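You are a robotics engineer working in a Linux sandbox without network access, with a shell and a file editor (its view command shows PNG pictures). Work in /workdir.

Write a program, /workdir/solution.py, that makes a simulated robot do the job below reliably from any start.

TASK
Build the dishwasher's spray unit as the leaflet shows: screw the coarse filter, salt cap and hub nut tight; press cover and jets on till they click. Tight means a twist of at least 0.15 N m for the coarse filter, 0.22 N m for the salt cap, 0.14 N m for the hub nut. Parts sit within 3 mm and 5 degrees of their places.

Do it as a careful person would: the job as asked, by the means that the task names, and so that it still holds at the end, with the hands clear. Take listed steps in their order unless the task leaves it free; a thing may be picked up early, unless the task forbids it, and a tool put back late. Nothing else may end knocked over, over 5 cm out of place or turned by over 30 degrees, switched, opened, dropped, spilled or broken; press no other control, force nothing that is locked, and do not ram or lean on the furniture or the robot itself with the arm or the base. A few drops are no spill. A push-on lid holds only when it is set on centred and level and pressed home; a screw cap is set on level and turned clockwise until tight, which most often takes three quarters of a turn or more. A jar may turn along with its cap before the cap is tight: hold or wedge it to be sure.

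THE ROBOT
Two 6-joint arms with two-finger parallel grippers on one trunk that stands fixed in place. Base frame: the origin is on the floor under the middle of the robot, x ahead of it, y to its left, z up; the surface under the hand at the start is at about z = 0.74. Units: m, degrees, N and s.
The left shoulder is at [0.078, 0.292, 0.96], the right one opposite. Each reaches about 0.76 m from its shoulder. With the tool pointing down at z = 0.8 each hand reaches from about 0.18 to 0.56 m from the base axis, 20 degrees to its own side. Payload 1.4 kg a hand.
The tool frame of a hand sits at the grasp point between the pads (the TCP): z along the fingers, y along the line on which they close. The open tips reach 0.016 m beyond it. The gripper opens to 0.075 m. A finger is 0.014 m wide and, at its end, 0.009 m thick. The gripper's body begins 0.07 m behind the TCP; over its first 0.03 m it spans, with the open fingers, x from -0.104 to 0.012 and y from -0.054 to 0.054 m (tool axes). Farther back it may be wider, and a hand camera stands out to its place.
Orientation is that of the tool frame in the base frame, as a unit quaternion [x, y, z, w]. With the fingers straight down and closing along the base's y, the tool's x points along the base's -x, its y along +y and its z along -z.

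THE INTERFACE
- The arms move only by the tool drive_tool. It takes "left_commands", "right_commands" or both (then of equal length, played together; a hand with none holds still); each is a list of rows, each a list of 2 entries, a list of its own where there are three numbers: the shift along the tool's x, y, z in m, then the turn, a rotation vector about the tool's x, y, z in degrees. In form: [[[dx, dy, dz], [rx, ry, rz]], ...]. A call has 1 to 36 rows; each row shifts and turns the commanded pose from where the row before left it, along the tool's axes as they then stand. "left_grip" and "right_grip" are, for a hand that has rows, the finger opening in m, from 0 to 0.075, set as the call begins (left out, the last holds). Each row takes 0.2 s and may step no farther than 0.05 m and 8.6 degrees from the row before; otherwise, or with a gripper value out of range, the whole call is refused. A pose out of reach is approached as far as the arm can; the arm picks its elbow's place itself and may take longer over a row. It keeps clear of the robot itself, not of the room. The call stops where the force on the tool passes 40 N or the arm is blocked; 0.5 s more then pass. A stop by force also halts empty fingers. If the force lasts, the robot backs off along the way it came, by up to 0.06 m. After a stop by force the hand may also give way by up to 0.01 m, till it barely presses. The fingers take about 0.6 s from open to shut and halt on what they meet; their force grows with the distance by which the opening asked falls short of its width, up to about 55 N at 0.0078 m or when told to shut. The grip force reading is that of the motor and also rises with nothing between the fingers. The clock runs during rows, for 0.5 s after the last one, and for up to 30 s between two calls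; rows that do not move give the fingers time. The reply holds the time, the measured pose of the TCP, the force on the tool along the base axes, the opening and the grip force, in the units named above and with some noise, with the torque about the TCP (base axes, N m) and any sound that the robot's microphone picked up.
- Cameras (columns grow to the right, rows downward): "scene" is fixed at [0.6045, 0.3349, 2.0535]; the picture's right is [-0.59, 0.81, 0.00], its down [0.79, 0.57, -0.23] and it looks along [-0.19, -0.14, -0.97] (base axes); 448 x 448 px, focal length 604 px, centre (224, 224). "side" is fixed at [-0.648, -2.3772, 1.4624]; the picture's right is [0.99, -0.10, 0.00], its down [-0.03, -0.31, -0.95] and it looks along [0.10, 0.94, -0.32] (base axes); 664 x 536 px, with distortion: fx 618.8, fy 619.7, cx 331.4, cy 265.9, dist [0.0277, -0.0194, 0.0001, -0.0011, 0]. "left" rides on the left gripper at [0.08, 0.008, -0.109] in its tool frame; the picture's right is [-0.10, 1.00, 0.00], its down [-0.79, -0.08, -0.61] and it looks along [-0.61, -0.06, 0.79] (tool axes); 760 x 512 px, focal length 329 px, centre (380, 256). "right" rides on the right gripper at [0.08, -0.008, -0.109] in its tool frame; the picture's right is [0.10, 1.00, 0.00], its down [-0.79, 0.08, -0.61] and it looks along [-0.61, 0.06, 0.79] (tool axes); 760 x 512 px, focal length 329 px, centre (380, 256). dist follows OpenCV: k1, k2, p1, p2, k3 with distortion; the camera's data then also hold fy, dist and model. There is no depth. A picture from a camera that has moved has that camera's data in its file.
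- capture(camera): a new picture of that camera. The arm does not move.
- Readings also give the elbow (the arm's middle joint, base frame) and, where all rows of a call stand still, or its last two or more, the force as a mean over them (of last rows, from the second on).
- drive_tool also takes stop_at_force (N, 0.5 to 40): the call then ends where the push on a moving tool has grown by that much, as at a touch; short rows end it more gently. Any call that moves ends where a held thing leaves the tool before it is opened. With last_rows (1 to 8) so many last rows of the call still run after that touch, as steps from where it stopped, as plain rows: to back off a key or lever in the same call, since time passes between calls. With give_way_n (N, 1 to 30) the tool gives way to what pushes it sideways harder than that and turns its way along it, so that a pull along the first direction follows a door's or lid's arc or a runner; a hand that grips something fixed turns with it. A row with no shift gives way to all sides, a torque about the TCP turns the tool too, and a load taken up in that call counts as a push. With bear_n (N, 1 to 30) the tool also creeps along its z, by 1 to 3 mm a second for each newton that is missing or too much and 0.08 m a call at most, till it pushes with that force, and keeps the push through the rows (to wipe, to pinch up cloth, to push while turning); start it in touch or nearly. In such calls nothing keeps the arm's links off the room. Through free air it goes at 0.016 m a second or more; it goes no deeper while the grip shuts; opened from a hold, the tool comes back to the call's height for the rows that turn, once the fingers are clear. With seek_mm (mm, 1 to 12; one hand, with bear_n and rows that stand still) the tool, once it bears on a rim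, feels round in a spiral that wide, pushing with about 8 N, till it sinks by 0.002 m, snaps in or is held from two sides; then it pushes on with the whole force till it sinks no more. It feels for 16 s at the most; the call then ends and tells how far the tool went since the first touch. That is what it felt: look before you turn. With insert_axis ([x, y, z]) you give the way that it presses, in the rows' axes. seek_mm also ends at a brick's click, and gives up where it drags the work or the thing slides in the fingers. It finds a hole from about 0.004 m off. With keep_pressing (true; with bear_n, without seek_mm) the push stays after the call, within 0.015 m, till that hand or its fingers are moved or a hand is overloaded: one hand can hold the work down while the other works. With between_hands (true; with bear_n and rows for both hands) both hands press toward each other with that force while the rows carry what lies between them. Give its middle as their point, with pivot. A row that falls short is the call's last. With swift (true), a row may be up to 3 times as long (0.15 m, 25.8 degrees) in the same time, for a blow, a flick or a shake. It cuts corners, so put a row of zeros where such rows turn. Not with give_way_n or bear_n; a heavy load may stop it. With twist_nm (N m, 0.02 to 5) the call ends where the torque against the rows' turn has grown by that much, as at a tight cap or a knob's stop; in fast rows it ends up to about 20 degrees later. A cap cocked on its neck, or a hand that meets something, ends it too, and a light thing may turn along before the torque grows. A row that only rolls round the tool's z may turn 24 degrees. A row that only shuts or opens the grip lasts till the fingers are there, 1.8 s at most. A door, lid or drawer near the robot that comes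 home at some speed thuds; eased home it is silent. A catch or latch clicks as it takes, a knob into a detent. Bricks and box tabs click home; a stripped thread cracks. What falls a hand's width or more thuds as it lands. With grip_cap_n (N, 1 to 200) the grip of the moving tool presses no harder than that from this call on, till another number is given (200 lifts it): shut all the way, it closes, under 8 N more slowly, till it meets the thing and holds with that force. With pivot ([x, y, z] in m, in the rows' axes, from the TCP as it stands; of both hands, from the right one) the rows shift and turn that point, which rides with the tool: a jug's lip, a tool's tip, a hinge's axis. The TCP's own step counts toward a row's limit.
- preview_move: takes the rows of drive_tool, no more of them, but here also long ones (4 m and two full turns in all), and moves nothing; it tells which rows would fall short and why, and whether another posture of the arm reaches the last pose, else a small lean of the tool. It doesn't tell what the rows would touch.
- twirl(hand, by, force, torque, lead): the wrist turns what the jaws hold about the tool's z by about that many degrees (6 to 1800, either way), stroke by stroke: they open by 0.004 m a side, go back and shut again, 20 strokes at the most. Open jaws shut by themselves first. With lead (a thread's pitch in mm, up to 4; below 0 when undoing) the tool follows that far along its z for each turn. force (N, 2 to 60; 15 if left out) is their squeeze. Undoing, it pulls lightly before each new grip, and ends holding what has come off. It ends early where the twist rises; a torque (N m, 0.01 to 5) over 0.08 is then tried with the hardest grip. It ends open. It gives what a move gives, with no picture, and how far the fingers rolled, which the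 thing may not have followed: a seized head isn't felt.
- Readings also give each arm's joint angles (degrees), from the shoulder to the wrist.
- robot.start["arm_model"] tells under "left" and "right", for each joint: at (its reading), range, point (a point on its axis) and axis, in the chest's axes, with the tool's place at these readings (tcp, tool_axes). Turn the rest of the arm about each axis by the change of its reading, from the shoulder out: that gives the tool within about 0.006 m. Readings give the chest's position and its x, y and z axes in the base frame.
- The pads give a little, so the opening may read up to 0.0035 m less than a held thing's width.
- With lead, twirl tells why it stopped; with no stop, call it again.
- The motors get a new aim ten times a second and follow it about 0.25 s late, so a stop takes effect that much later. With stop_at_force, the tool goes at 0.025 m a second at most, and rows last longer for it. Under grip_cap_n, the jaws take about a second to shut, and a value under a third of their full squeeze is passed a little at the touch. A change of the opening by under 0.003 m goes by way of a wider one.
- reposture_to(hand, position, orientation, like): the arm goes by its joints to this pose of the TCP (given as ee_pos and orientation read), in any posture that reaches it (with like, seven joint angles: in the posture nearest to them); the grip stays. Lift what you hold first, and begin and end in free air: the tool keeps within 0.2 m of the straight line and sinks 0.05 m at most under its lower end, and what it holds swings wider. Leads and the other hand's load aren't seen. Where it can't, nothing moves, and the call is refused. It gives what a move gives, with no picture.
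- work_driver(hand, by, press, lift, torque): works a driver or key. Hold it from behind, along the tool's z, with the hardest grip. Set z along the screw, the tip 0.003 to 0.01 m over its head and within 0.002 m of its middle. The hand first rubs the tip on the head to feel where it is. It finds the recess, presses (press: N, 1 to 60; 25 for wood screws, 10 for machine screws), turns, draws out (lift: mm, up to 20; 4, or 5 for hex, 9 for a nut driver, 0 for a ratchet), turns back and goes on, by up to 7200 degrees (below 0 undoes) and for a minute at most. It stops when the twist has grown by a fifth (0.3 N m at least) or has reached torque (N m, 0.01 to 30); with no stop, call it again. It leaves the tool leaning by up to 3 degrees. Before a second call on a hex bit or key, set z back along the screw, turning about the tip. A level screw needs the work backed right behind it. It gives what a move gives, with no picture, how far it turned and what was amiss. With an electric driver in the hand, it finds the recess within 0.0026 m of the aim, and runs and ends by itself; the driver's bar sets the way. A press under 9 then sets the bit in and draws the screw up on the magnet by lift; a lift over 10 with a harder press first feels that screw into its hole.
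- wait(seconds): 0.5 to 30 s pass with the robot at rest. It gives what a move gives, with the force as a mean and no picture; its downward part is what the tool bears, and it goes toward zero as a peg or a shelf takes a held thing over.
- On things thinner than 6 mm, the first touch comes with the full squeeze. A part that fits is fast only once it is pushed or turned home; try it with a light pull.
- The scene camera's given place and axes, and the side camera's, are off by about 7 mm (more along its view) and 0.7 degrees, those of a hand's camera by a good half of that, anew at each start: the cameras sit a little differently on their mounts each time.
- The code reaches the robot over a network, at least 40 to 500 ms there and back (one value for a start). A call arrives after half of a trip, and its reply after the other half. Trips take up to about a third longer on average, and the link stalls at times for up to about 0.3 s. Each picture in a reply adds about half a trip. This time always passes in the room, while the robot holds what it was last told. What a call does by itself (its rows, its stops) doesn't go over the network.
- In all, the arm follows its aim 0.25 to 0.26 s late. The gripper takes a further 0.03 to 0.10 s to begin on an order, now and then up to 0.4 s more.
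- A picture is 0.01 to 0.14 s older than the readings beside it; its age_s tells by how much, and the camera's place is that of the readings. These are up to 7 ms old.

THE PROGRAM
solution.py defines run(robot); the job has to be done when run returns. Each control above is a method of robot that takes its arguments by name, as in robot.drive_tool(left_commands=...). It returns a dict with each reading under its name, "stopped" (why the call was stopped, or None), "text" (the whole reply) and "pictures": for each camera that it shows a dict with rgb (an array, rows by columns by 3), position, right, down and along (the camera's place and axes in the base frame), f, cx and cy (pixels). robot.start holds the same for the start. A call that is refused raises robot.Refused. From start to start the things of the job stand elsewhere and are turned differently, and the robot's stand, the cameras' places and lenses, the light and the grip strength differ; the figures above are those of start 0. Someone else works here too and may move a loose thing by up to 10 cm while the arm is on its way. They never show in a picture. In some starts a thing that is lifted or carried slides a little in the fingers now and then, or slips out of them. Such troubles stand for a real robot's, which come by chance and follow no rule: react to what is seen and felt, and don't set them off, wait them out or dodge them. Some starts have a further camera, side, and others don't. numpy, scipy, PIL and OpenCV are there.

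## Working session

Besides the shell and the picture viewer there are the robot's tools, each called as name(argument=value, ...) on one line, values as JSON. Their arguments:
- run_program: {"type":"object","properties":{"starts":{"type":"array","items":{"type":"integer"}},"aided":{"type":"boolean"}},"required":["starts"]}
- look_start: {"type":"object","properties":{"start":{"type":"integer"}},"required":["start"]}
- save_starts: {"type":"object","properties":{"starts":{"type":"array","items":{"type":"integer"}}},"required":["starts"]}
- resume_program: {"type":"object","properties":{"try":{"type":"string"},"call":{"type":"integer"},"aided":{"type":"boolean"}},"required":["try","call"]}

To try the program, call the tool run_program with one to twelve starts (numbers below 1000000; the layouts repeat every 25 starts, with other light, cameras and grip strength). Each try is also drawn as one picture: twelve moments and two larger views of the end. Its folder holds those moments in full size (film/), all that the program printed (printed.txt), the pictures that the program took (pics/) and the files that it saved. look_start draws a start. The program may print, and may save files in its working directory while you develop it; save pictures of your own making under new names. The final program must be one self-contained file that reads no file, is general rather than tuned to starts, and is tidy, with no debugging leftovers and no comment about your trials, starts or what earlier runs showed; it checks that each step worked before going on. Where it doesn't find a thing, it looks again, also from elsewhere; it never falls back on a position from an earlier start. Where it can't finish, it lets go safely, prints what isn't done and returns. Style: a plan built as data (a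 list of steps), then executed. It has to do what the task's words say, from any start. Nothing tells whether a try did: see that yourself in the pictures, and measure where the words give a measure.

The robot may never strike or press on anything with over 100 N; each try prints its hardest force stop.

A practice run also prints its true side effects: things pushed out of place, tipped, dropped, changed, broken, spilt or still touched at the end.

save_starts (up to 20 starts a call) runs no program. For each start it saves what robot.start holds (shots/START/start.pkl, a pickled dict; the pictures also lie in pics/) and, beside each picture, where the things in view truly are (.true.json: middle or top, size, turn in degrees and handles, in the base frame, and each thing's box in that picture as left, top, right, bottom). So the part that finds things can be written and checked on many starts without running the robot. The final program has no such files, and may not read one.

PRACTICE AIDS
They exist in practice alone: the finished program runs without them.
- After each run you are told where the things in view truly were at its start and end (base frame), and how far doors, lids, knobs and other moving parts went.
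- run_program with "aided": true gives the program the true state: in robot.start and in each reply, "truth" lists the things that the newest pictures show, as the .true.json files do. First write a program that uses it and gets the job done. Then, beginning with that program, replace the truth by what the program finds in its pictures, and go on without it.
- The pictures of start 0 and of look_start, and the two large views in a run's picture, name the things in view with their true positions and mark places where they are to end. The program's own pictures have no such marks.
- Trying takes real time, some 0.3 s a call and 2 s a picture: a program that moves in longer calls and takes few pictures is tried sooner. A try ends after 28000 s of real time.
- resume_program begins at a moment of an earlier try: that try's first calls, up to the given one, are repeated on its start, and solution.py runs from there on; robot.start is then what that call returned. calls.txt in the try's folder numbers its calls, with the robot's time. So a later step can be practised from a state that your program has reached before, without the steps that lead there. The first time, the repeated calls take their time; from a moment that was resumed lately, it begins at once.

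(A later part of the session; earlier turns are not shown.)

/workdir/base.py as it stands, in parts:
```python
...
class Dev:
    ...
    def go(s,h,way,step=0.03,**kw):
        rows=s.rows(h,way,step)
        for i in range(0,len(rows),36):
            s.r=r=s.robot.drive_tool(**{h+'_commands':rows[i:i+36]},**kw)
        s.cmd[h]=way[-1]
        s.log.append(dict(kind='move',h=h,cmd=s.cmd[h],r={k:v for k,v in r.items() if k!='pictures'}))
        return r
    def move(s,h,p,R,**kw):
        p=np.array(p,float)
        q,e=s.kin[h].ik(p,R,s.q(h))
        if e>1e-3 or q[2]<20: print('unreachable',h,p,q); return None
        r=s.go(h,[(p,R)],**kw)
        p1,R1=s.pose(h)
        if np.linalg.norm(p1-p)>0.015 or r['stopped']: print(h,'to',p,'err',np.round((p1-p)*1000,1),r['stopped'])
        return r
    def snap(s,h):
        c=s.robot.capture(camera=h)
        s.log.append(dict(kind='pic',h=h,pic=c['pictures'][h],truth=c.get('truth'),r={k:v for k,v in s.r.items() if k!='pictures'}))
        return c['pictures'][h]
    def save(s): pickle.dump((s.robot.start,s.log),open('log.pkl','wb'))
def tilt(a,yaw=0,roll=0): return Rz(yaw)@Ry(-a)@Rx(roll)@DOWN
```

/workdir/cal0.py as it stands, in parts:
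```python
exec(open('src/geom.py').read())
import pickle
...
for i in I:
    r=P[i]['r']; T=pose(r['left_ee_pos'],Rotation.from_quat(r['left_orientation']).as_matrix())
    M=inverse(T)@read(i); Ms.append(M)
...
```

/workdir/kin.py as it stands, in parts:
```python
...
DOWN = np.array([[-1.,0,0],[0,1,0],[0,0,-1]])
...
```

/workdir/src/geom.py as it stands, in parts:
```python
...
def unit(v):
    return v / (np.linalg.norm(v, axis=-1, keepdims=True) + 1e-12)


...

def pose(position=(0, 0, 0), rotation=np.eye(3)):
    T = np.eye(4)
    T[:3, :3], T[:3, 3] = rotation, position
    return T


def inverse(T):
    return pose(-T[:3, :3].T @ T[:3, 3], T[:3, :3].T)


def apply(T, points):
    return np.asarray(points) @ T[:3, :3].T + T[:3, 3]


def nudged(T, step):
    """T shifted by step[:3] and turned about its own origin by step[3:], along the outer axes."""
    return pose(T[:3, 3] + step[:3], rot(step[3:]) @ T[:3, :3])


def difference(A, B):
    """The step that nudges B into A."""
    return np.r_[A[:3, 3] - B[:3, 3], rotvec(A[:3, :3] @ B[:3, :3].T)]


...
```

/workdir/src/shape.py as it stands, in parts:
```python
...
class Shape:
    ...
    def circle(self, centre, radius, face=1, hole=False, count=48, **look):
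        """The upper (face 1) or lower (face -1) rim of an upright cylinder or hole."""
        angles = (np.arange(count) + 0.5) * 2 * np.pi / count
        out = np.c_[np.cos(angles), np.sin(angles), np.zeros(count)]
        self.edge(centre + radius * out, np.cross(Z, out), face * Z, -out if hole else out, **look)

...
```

View /workdir/tmp/a.png

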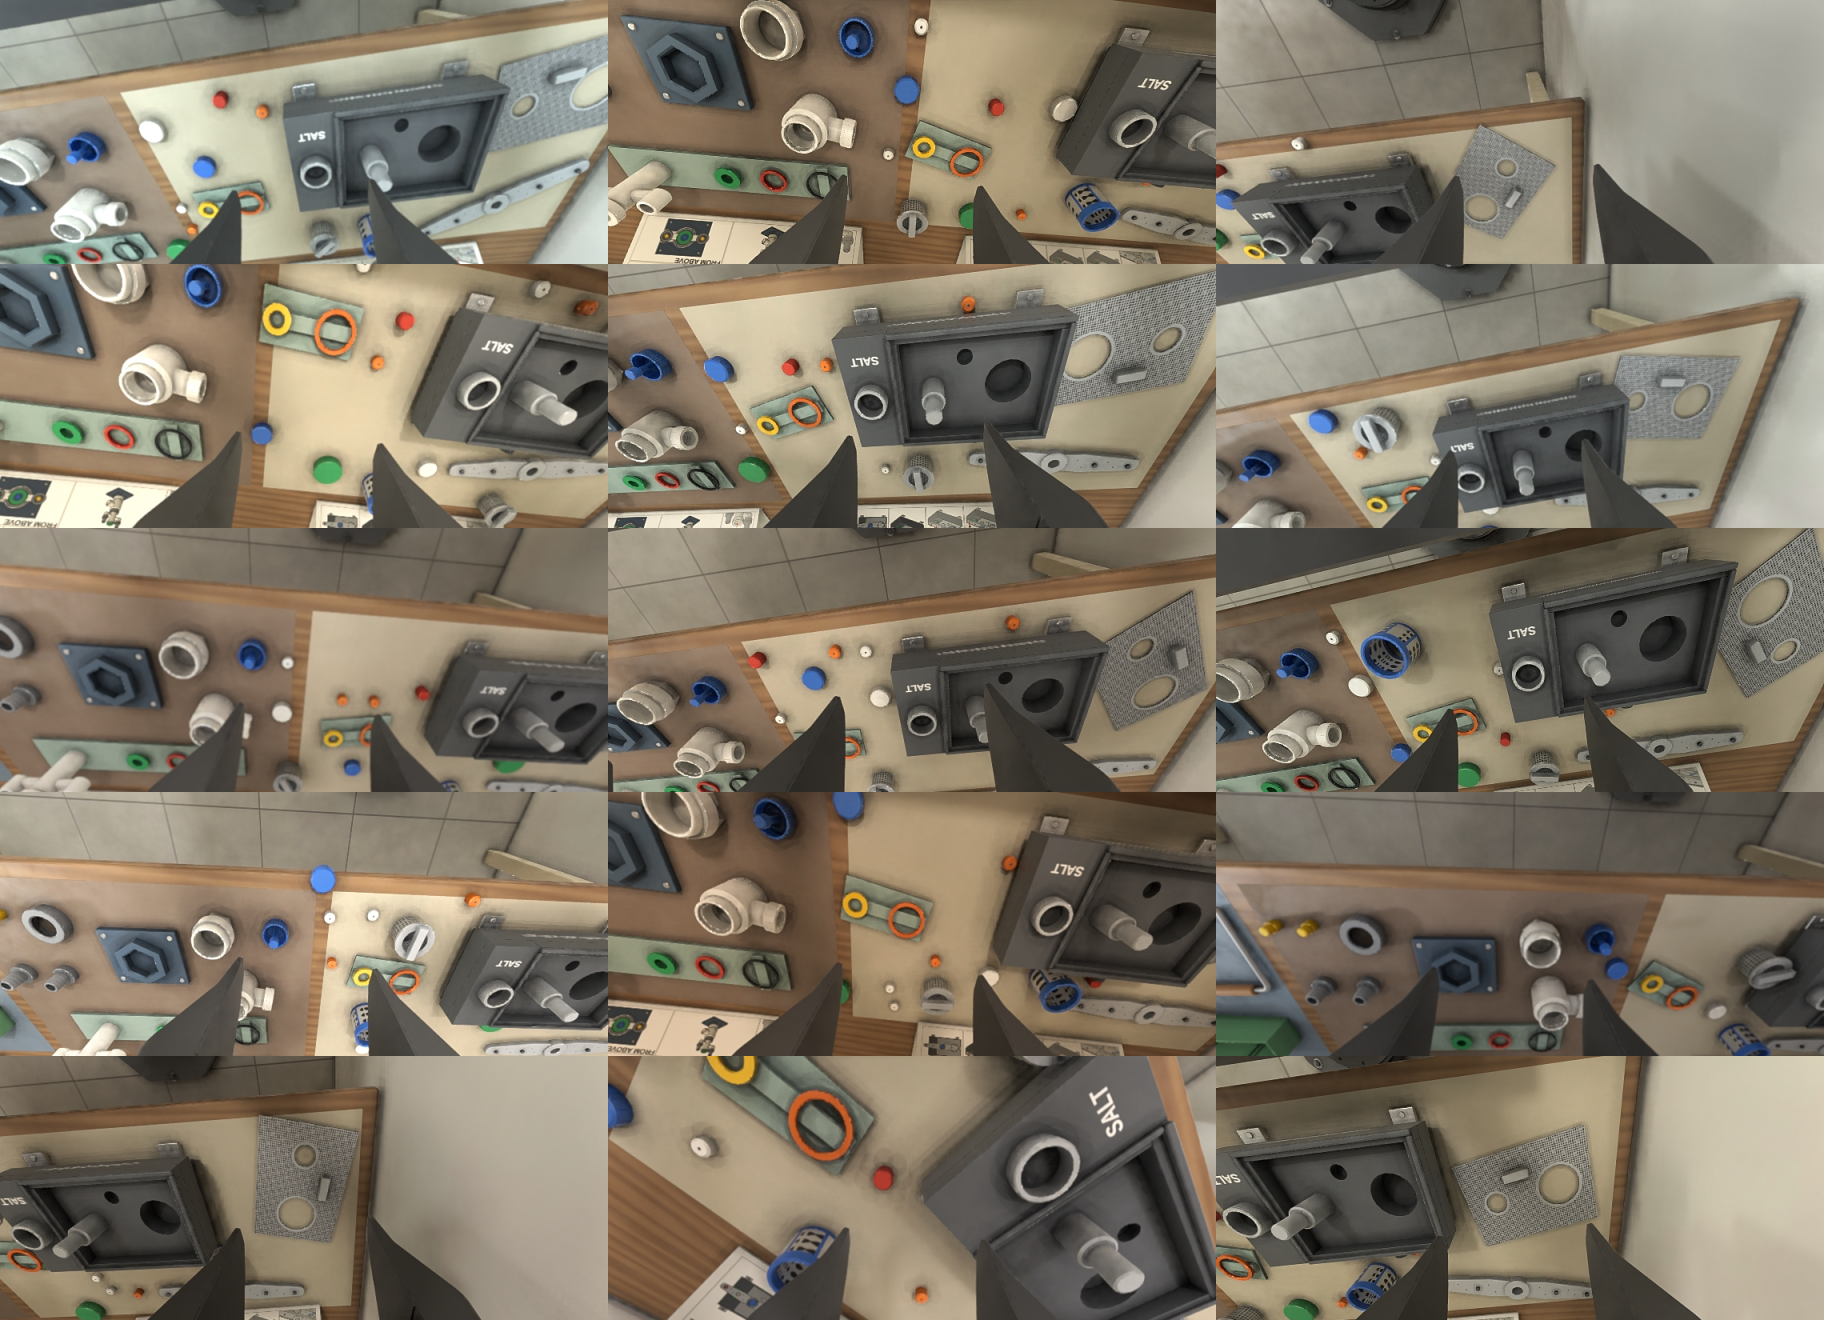

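```bash
cd /workdir; cat > exp2.py <<'EOF'
def run(robot):
    d=Dev(robot)
    d.move('right',[0.27,-0.25,1.0],DOWN)
    d.move('right',[0.33,-0.15,0.94],tilt(70,65))
    for yaw in (0,-50,-90,-125,50,75):
        d.move('left',[0.37,0.10,0.93],tilt(0,yaw),left_grip=0.075 if yaw in (0,-50,-90,50) else 0.0)
        d.go('left',[d.cmd['left']]*3)
        d.snap('right'); d.snap('left')
    for w in (0.0,0.016,0.03,0.05,0.075):
        d.move('left',[0.37,0.10,0.93],tilt(0,-20),left_grip=w)
        d.go('left',[d.cmd['left']]*3); print(w,d.r['left_width'],d.r['left_gripper_force'])
        d.snap('left'); d.snap('right')
    d.save()
EOF
cat kin.py base.py exp2.py > solution.py
```

```text
(no output)
```

run_program(starts=[0])

```text
start 0: the program ran to its end; ended at 43 s after 46 calls; force stops 0; side effects: none; picture: runs/007_start0/film.png
truly, at the start (base frame, m): drain valve middle [0.528, 0.185, 0.751], turned -108.0 degrees; mesh plate middle [0.327, 0.44, 0.749], turned 82.0 degrees; fine filter middle [0.561, 0.122, 0.773], turned -91.0 degrees; salt seal middle [0.475, 0.031, 0.756], turned -110.0 degrees; bearing washer middle [0.45, -0.039, 0.757], turned -110.0 degrees; spray arm middle [0.567, 0.403, 0.749], turned -94.0 degrees; pump cover middle [0.362, -0.021, 0.748], turned 89.0 degrees; coarse filter middle [0.568, 0.035, 0.768], turned -178.0 degrees; salt cap middle [0.589, -0.092, 0.75], turned -110.0 degrees; hub nut middle [0.478, 0.197, 0.749], turned 10.0 degrees; orange jet middle [0.267, 0.227, 0.748], turned 7.0 degrees; orange jet middle [0.379, 0.048, 0.748], turned 151.0 degrees; white jet middle [0.361, -0.149, 0.746], turned -124.0 degrees; white jet middle [0.309, 0.021, 0.746], turned -19.0 degrees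; crumb catcher middle [0.31, -0.225, 0.765], turned -90.0 degrees; washer rest middle [0.464, 0.001, 0.747], turned -110.0 degrees
truly, at the end (base frame, m): drain valve middle [0.528, 0.185, 0.751], turned -108.0 degrees; mesh plate middle [0.327, 0.44, 0.749], turned 82.0 degrees; fine filter middle [0.561, 0.122, 0.773], turned -91.0 degrees; salt seal middle [0.475, 0.031, 0.756], turned -110.0 degrees; bearing washer middle [0.45, -0.039, 0.757], turned -110.0 degrees; spray arm middle [0.567, 0.403, 0.749], turned -94.0 degrees; pump cover middle [0.362, -0.021, 0.748], turned 89.0 degrees; coarse filter middle [0.568, 0.035, 0.768], turned -178.0 degrees; salt cap middle [0.589, -0.092, 0.75], turned -110.0 degrees; hub nut middle [0.478, 0.197, 0.749], turned 10.0 degrees; orange jet middle [0.267, 0.227, 0.748], turned 7.0 degrees; orange jet middle [0.379, 0.048, 0.748], turned 151.0 degrees; white jet middle [0.361, -0.149, 0.746], turned -124.0 degrees; white jet middle [0.309, 0.021, 0.746], turned -19.0 degrees; crumb catcher middle [0.31, -0.225, 0.765], turned -90.0 degrees; washer rest middle [0.464, 0.001, 0.747], turned -110.0 degrees
0.0 0.0001 36.3
0.016 0.0161 0.0
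0.03 0.0301 0.1
0.05 0.0499 0.1
0.075 0.0748 0.0
```

```bash
cd /workdir; python3 -c "
import cv2, numpy as np,glob,pickle
st,log=pickle.load(open('runs/007_start0/log.pkl','rb'))
ims=[l['pic']['rgb'][:,:,::-1] for l in log if l['kind']=='pic' and l['h']=='right']
g=lambda i: cv2.resize(np.clip(255*(i[::-1,::-1][130:,130:630]/220)**0.55,0,255).astype('uint8'),None,fx=1.3,fy=1.3,interpolation=cv2.INTER_CUBIC)
ims=[g(i) for i in ims]
cv2.imwrite('tmp/a.png',np.vstack([np.hstack(ims[i*3:i*3+3]) for i in range(3)]))
"
```

```text
(no output)
```

View /workdir/tmp/a.png

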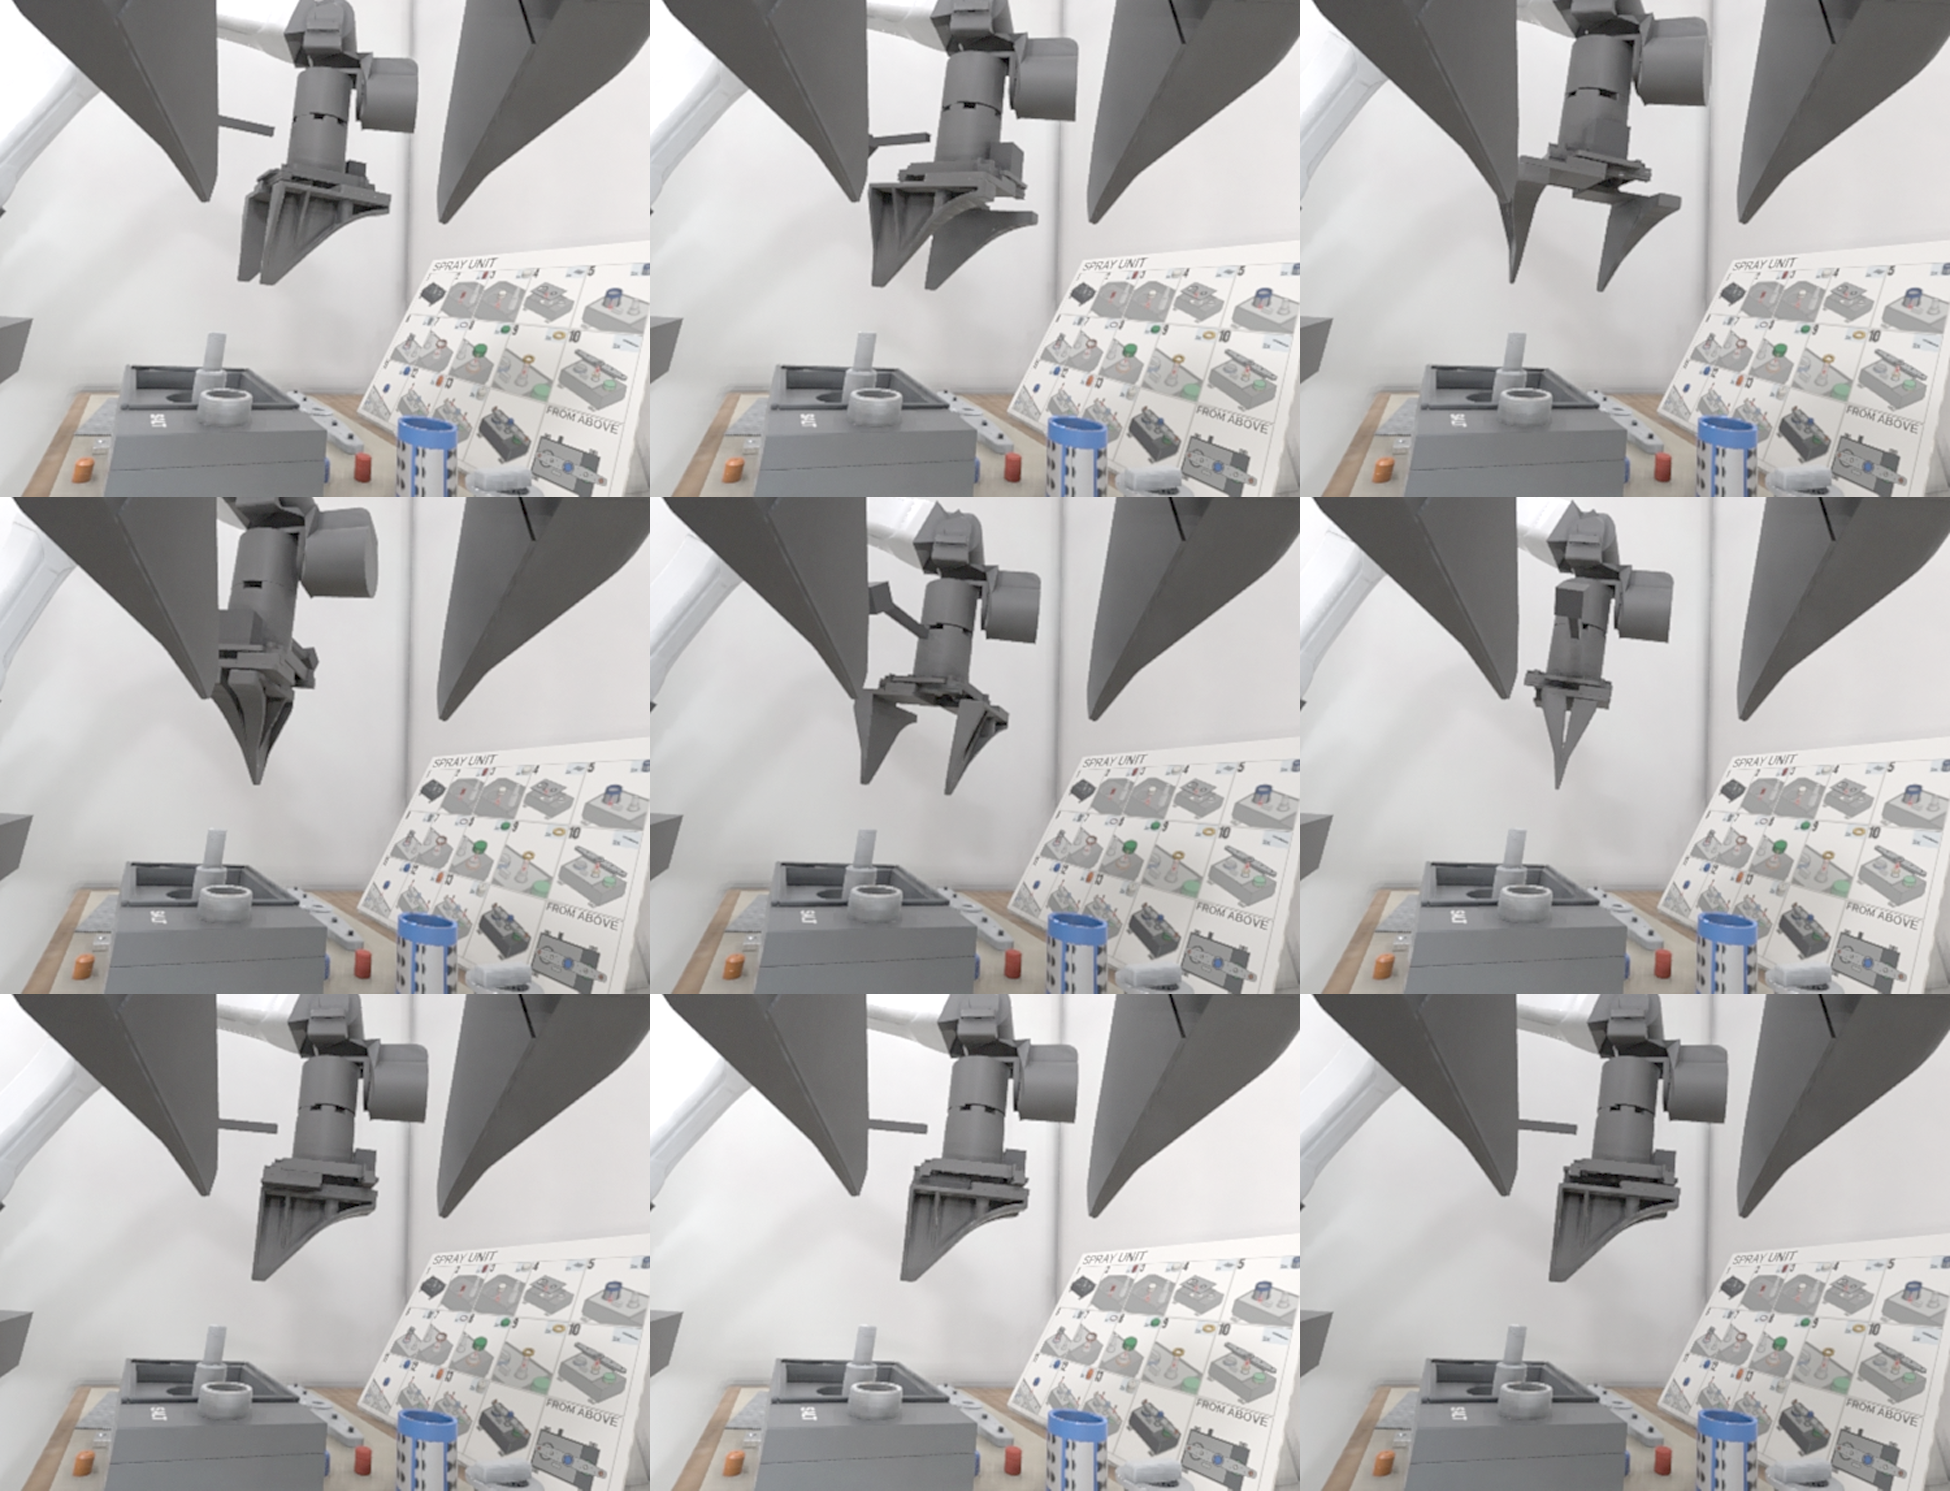

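```bash
cd /workdir; cat > grip0.py <<'EOF'
exec(open('src/geom.py').read())
import pickle
st,log=pickle.load(open('runs/007_start0/log.pkl','rb'))
R=[l for l in log if l['kind']=='pic' and l['h']=='right']; L=[l for l in log if l['kind']=='pic' and l['h']=='left']
def read(pic): return pose(pic['position'],Rotation.from_matrix(np.array([pic['right'],pic['down'],pic['along']]).T).as_matrix())
def rect(l,ax,off,lo,hi):
    r=l['r']; T=pose(r['left_ee_pos'],Rotation.from_quat(r['left_orientation']).as_matrix())
    a,z=np.meshgrid(np.arange(lo,hi,.00025),np.arange(-.15,.04,.00025)); P=np.zeros(a.shape+(3,)); P[...,ax]=a; P[...,1-ax]=off; P[...,2]=z
    c=apply(inverse(read(l['pic']))@T,P); u=(c[...,:2]/c[...,2:]*329.3+[379.5,255.5]).astype('float32')
    im=cv2.remap(np.clip(255*(l['pic']['rgb']/220)**.55,0,255).astype('uint8'),u[...,0],u[...,1],cv2.INTER_CUBIC)
    for v in np.arange(np.ceil(lo*100),hi*100): x=int((v/100-lo)*4000); im[:,x]=(0,0,255) if v==0 else (0,200,0); cv2.putText(im,str(int(v)),(x,12),0,.4,(255,0,0))
    for v in range(-15,4): y=int((v/100+.15)*4000); im[y]=(0,0,255) if v==0 else (0,200,0); cv2.putText(im,str(int(v)),(0,y),0,.4,(255,0,0))
    return im
cv2.imwrite('tmp/a.png',np.hstack([rect(R[6],0,-.005,-.13,.10),rect(R[5],1,0.005,-.06,.06),rect(R[4],1,0.005,-.08,.08)]))
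g=lambda l: np.clip(255*(l['pic']['rgb'][170:,100:680,::-1]/220)**.55,0,255).astype('uint8')
cv2.imwrite('tmp/b.png',np.vstack([np.hstack([g(L[i]) for i in (6,7,8)]),np.hstack([g(L[i]) for i in (9,10)]+[g(R[0])])]))
EOF
python3 grip0.py
```

```text
(no output)
```

View /workdir/tmp/a.png

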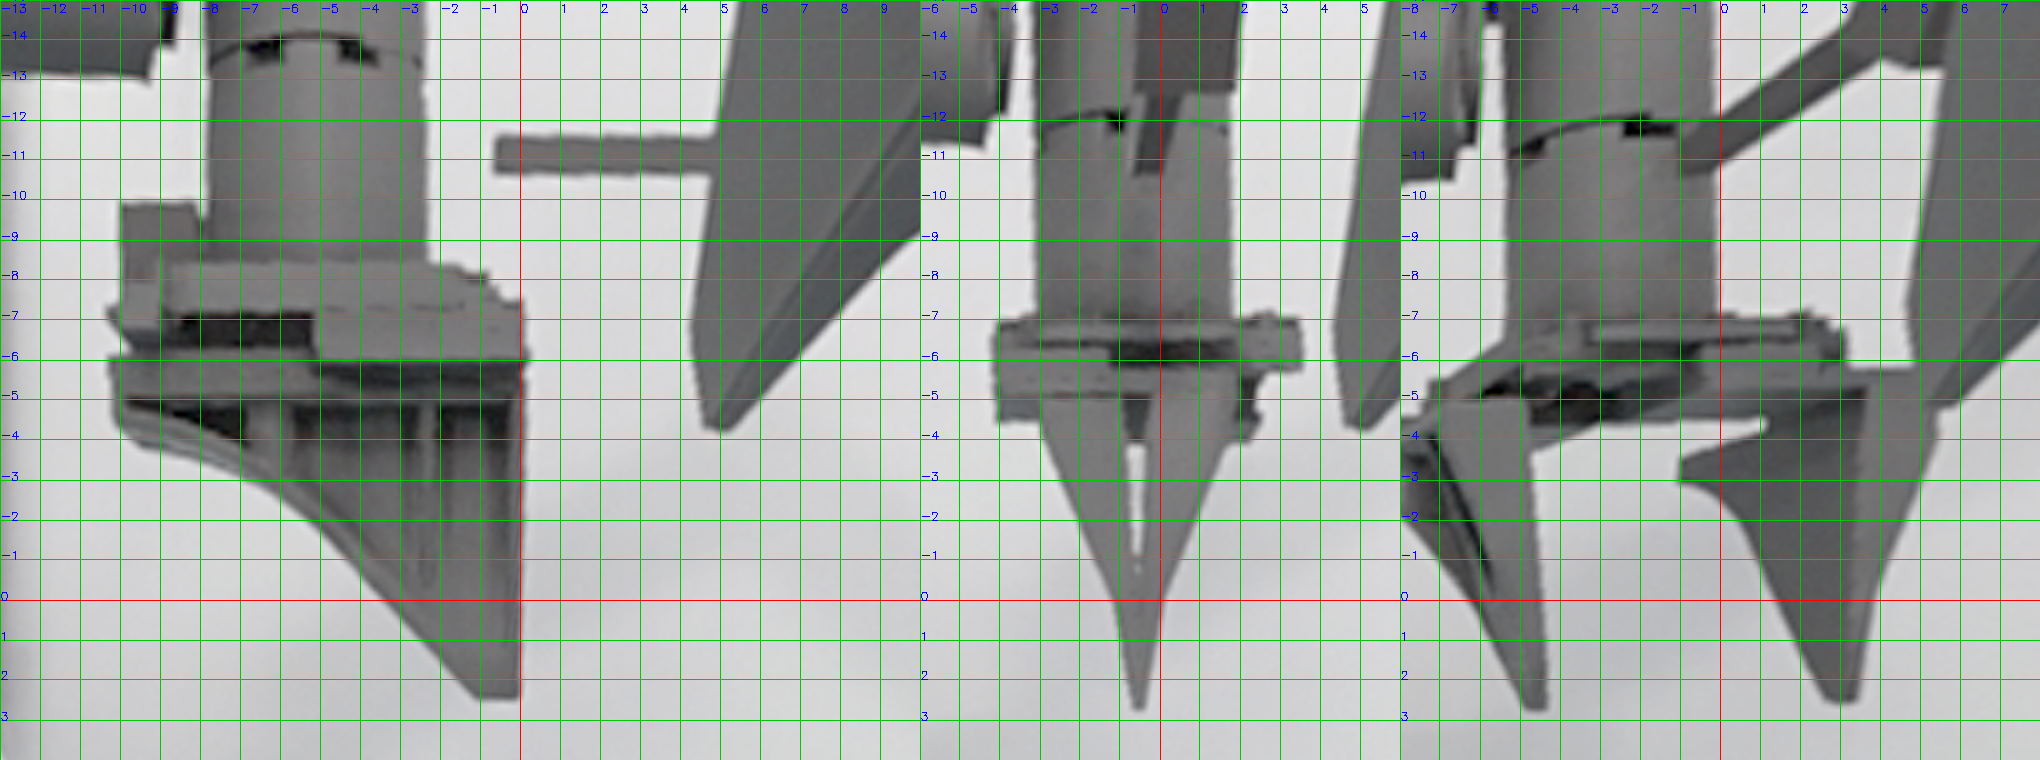

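View /workdir/tmp/b.png

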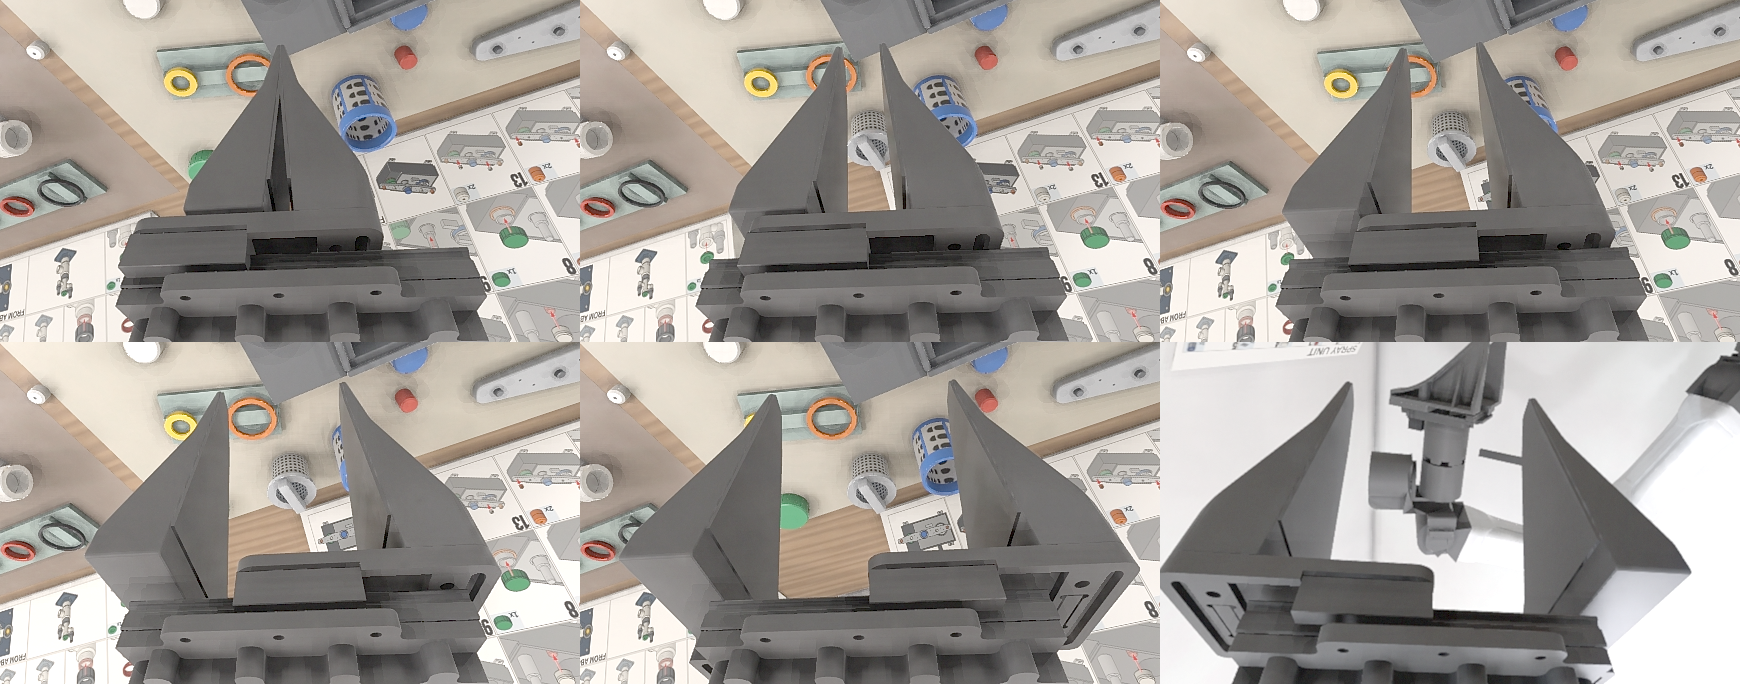

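```bash
cd /workdir; cat > grip1.py <<'EOF'
exec(open('src/geom.py').read())
import pickle
from scipy.optimize import least_squares
from scipy.sparse import lil_matrix
np.set_printoptions(precision=2,suppress=True,linewidth=200)
def read(pic): return pose(pic['position'],Rotation.from_matrix(np.array([pic['right'],pic['down'],pic['along']]).T).as_matrix())
D=[];M={'left':[],'right':[]}
for s in range(40):
    st=pickle.load(open(f'shots/{s}/start.pkl','rb'))
    for h in('left','right'):
        T=pose(st[h+'_ee_pos'],Rotation.from_quat(st[h+'_orientation']).as_matrix()); M[h].append(inverse(T)@read(st['pictures'][h]))
        D.append(dict(im=st['pictures'][h]['rgb'].mean(2).astype('float32'),h=h,w=.075,m=len(D)))
M0={h:pose(np.mean([m[:3,3] for m in Ms],0),Rotation.from_matrix([m[:3,:3] for m in Ms]).mean().as_matrix()) for h,Ms in M.items()}
for h in M: print(M0[h]*1000,np.std([difference(m,M0[h]) for m in M[h]],0)*1000)
st,log=pickle.load(open('runs/007_start0/log.pkl','rb'))
for l in [l for l in log if l['kind']=='pic' and l['h']=='left'][6:]: D.append(dict(im=l['pic']['rgb'].mean(2).astype('float32'),h='left',w=l['r']['left_width'],m=0))
V0=np.array([[-46,1.5,-28],[-6,0,16],[6,0,16],[6,2,16],[7,5.5,-9],[8,22,-50]])/1000
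SEG=[(0,1,14),(1,2,4),(2,3,1),(3,4,8),(4,5,12)]
def pts(V,w):
    P=np.vstack([V[a]+((np.arange(n)+1)/(n+1))[:,None]*(V[b]-V[a]) for a,b,n in SEG]); T=np.vstack([np.tile(unit(V[b]-V[a]),(n,1)) for a,b,n in SEG])
    P=P+[0,w/2,0]; return np.vstack([P,P*[1,-1,1]]),np.vstack([T,-T*[1,-1,1]])
def proj(C,P): c=apply(inverse(C),P); return c[:,:2]/c[:,2:]*329.3+[379.5,255.5]
def cam(d,m): return nudged(M0[d['h']],m)
def normals(C,V,w):
    P,T=pts(V,w); u=proj(C,P); t=unit(proj(C,P+1e-4*T)-u); return u,np.c_[t[:,1],-t[:,0]],t
def meas(d,m,V,rng):
    u,n,t=normals(cam(d,m),V,d['w']); dd=np.arange(-rng-1,rng+1.01,.5); prof=0
    for a in(-1,0,1):
        q=(u[:,None]+dd[None,:,None]*n[:,None]+a*t[:,None]).astype('float32'); prof=prof+cv2.remap(d['im'],q[...,0],q[...,1],cv2.INTER_LINEAR)/3
    g=prof[:,3:]-prof[:,:-3]; sc=g/(prof[:,:-3]+20)*np.exp(-.5*((dd[:-3]+.75)/rng)**2); pk=(g[:,1:-1]>=g[:,:-2])&(g[:,1:-1]>g[:,2:]); j=np.argmax(sc[:,1:-1]*pk,1)+1; r=np.arange(len(j))
    a,b,c=g[r,j-1],g[r,j],g[r,j+1]; off=dd[j]+.75+.5*np.clip(.5*(a-c)/(a-2*b+c-1e-9),-.5,.5)
    return u+off[:,None]*n,n,np.clip((b-8)/20,0,1)
ms=np.zeros((80,6)); V=V0.copy()
for d in D[:80]:
    gy,gx=np.gradient(cv2.GaussianBlur(np.log(d['im']+20),(0,0),2)); best=(-1,)
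    for dz in(-.008,-.004,0,.004,.008):
      m=np.r_[M0[d['h']][:3,2]*dz,0,0,0]; u,n,_=normals(cam(d,m),V,.075); ui=np.int32(u+.5)
      sx,sy=np.meshgrid(np.arange(-30,31),np.arange(-30,31)); a=ui[:,0]+sx.reshape(-1,1); b=ui[:,1]+sy.reshape(-1,1)
      sc=np.clip(gx[b,a]*n[:,0]+gy[b,a]*n[:,1],0,.15).sum(1); k=sc.argmax()
      if sc[k]>best[0]: best=(sc[k],m-np.r_[M0[d['h']][:3,:2]@[sx.flat[k],sy.flat[k]]*.11/329,0,0,0])
    ms[d['m']]=best[1]
for rng in(8,6,4,3,2,2):
    Z_=[meas(d,ms[d['m']],V,rng) for d in D]
    def res(x):
        V=x[:18].reshape(6,3); m=x[18:].reshape(80,6); out=[]
        for d,(u,n,w) in zip(D,Z_): out.append(np.sum((proj(cam(d,m[d['m']]),pts(V,d['w'])[0])-u)*n,1)*np.sqrt(w)/.5)
        sg=np.full((6,3),.003); sg[0,2]=sg[5,2]=1e-5; sg[1:4,2]=.0003; sg[1:3,1]=.0003
        return np.r_[np.concatenate(out),(m/np.r_[[.003]*3,[.005]*3]).ravel(),((V-V0)/sg).ravel()]
    n=78; S=lil_matrix((len(D)*n+498,498))
    for i,d in enumerate(D): S[i*n:i*n+n,:18]=1; S[i*n:i*n+n,18+6*d['m']:24+6*d['m']]=1
    for i in range(480): S[len(D)*n+i,18+i]=1
    for i in range(18): S[len(D)*n+480+i,i]=1
    from scipy.optimize._numdiff import approx_derivative
    x=np.r_[V.ravel(),ms.ravel()]
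    for it in range(2):
        r=res(x); Jm=approx_derivative(res,x,method='2-point',abs_step=1e-7,sparsity=S).toarray(); w=np.ones(len(r)); w[:len(D)*n]=1/(1+(r[:len(D)*n]/(rng*.5))**2)
        x=x-np.linalg.solve(Jm.T@(w[:,None]*Jm),Jm.T@(w*r))
    V=x[:18].reshape(6,3); ms=x[18:].reshape(80,6); r=res(x)[:len(D)*n].reshape(-1,n)*.5; print(rng,np.median(np.abs(r[r!=0])))
print(V*1000); print(np.median(r,0)); print(ms.mean(0)*1000,ms.std(0)*1000,np.abs(ms).max(0)*1000); print(ms[0]*1000)
loc=np.array([np.r_[M0[d['h']][:3,:3].T@ms[d['m']][:3],M0[d['h']][:3,:3].T@ms[d['m']][3:]] for d in D[:80]]); print('camera axes',loc.std(0)*1000)
out=[]
for d in [D[i] for i in(0,3,17,40,80,82)]:
    im=cv2.cvtColor(cv2.resize(d['im'].astype('uint8')[190:400,150:630],None,fx=2,fy=2,interpolation=cv2.INTER_CUBIC),cv2.COLOR_GRAY2BGR)
    for u in normals(cam(d,ms[d['m']]),V,d['w'])[0]: cv2.circle(im,np.int32(((u-[150,190])*2+.5)*16),20,(0,0,255),-1,cv2.LINE_AA,4)
    out.append(im)
cv2.imwrite('tmp/a.png',np.vstack([np.hstack(out[i*2:i*2+2]) for i in range(3)]))
EOF
time python3 grip1.py
```

```text
[[ -97.48 -787.05 -609.14   79.96]
 [ 995.24  -77.23  -59.49    7.86]
 [  -0.22 -612.03  790.83 -108.64]
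 [   0.      0.      0.   1000.  ]] [0.63 0.33 0.76 1.16 1.38 1.1 ]
[[  97.35 -787.   -609.23   80.03]
 [ 995.25   77.11   59.42   -7.86]
 [   0.21 -612.12  790.76 -109.43]
 [   0.      0.      0.   1000.  ]] [0.47 0.28 0.59 1.42 1.32 1.05]
8 0.14731029043978577
6 0.1177052271236225
4 0.10739124338123085
3 0.10157195190193147
2 0.09942470738207203
2 0.09931293291995581
[[-44.11   1.55 -28.  ]
 [ -7.79  -0.18  14.99]
 [  4.72   0.13  16.31]
 [  5.56   2.6   16.01]
 [  5.74   7.31 -11.34]
 [  6.4   22.76 -50.  ]]
[ 0.17  0.13  0.08  0.02 -0.03 -0.07 -0.09 -0.21 -0.21 -0.28 -0.16  0.05  0.34  0.67  0.07 -0.06  0.    0.    0.    0.    0.02  0.   -0.   -0.01 -0.02  0.    0.    0.    0.    0.    0.01 -0.    0.
 -0.01 -0.01 -0.02 -0.   -0.01  0.09  0.17  0.14  0.07  0.   -0.05 -0.1  -0.13 -0.21 -0.24 -0.25 -0.14  0.09  0.36  0.66  0.12 -0.06  0.    0.    0.    0.    0.    0.    0.01  0.02  0.04  0.02  0.
  0.01  0.    0.    0.    0.   -0.   -0.02 -0.01 -0.01 -0.02 -0.    0.08]
[ 0.06 -0.16  0.91  0.59  0.25 -0.09] [3.61 2.32 3.84 3.59 3.2  3.05] [ 9.33  6.52 10.52 11.88  7.6   7.47]
[-2.11 -0.2   1.14  8.69  2.16 -2.42]
camera axes [2.3  2.54 4.63 3.24 2.36 4.04]
real	0m30.192s
user	0m27.581s
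sys	0m1.282s
```

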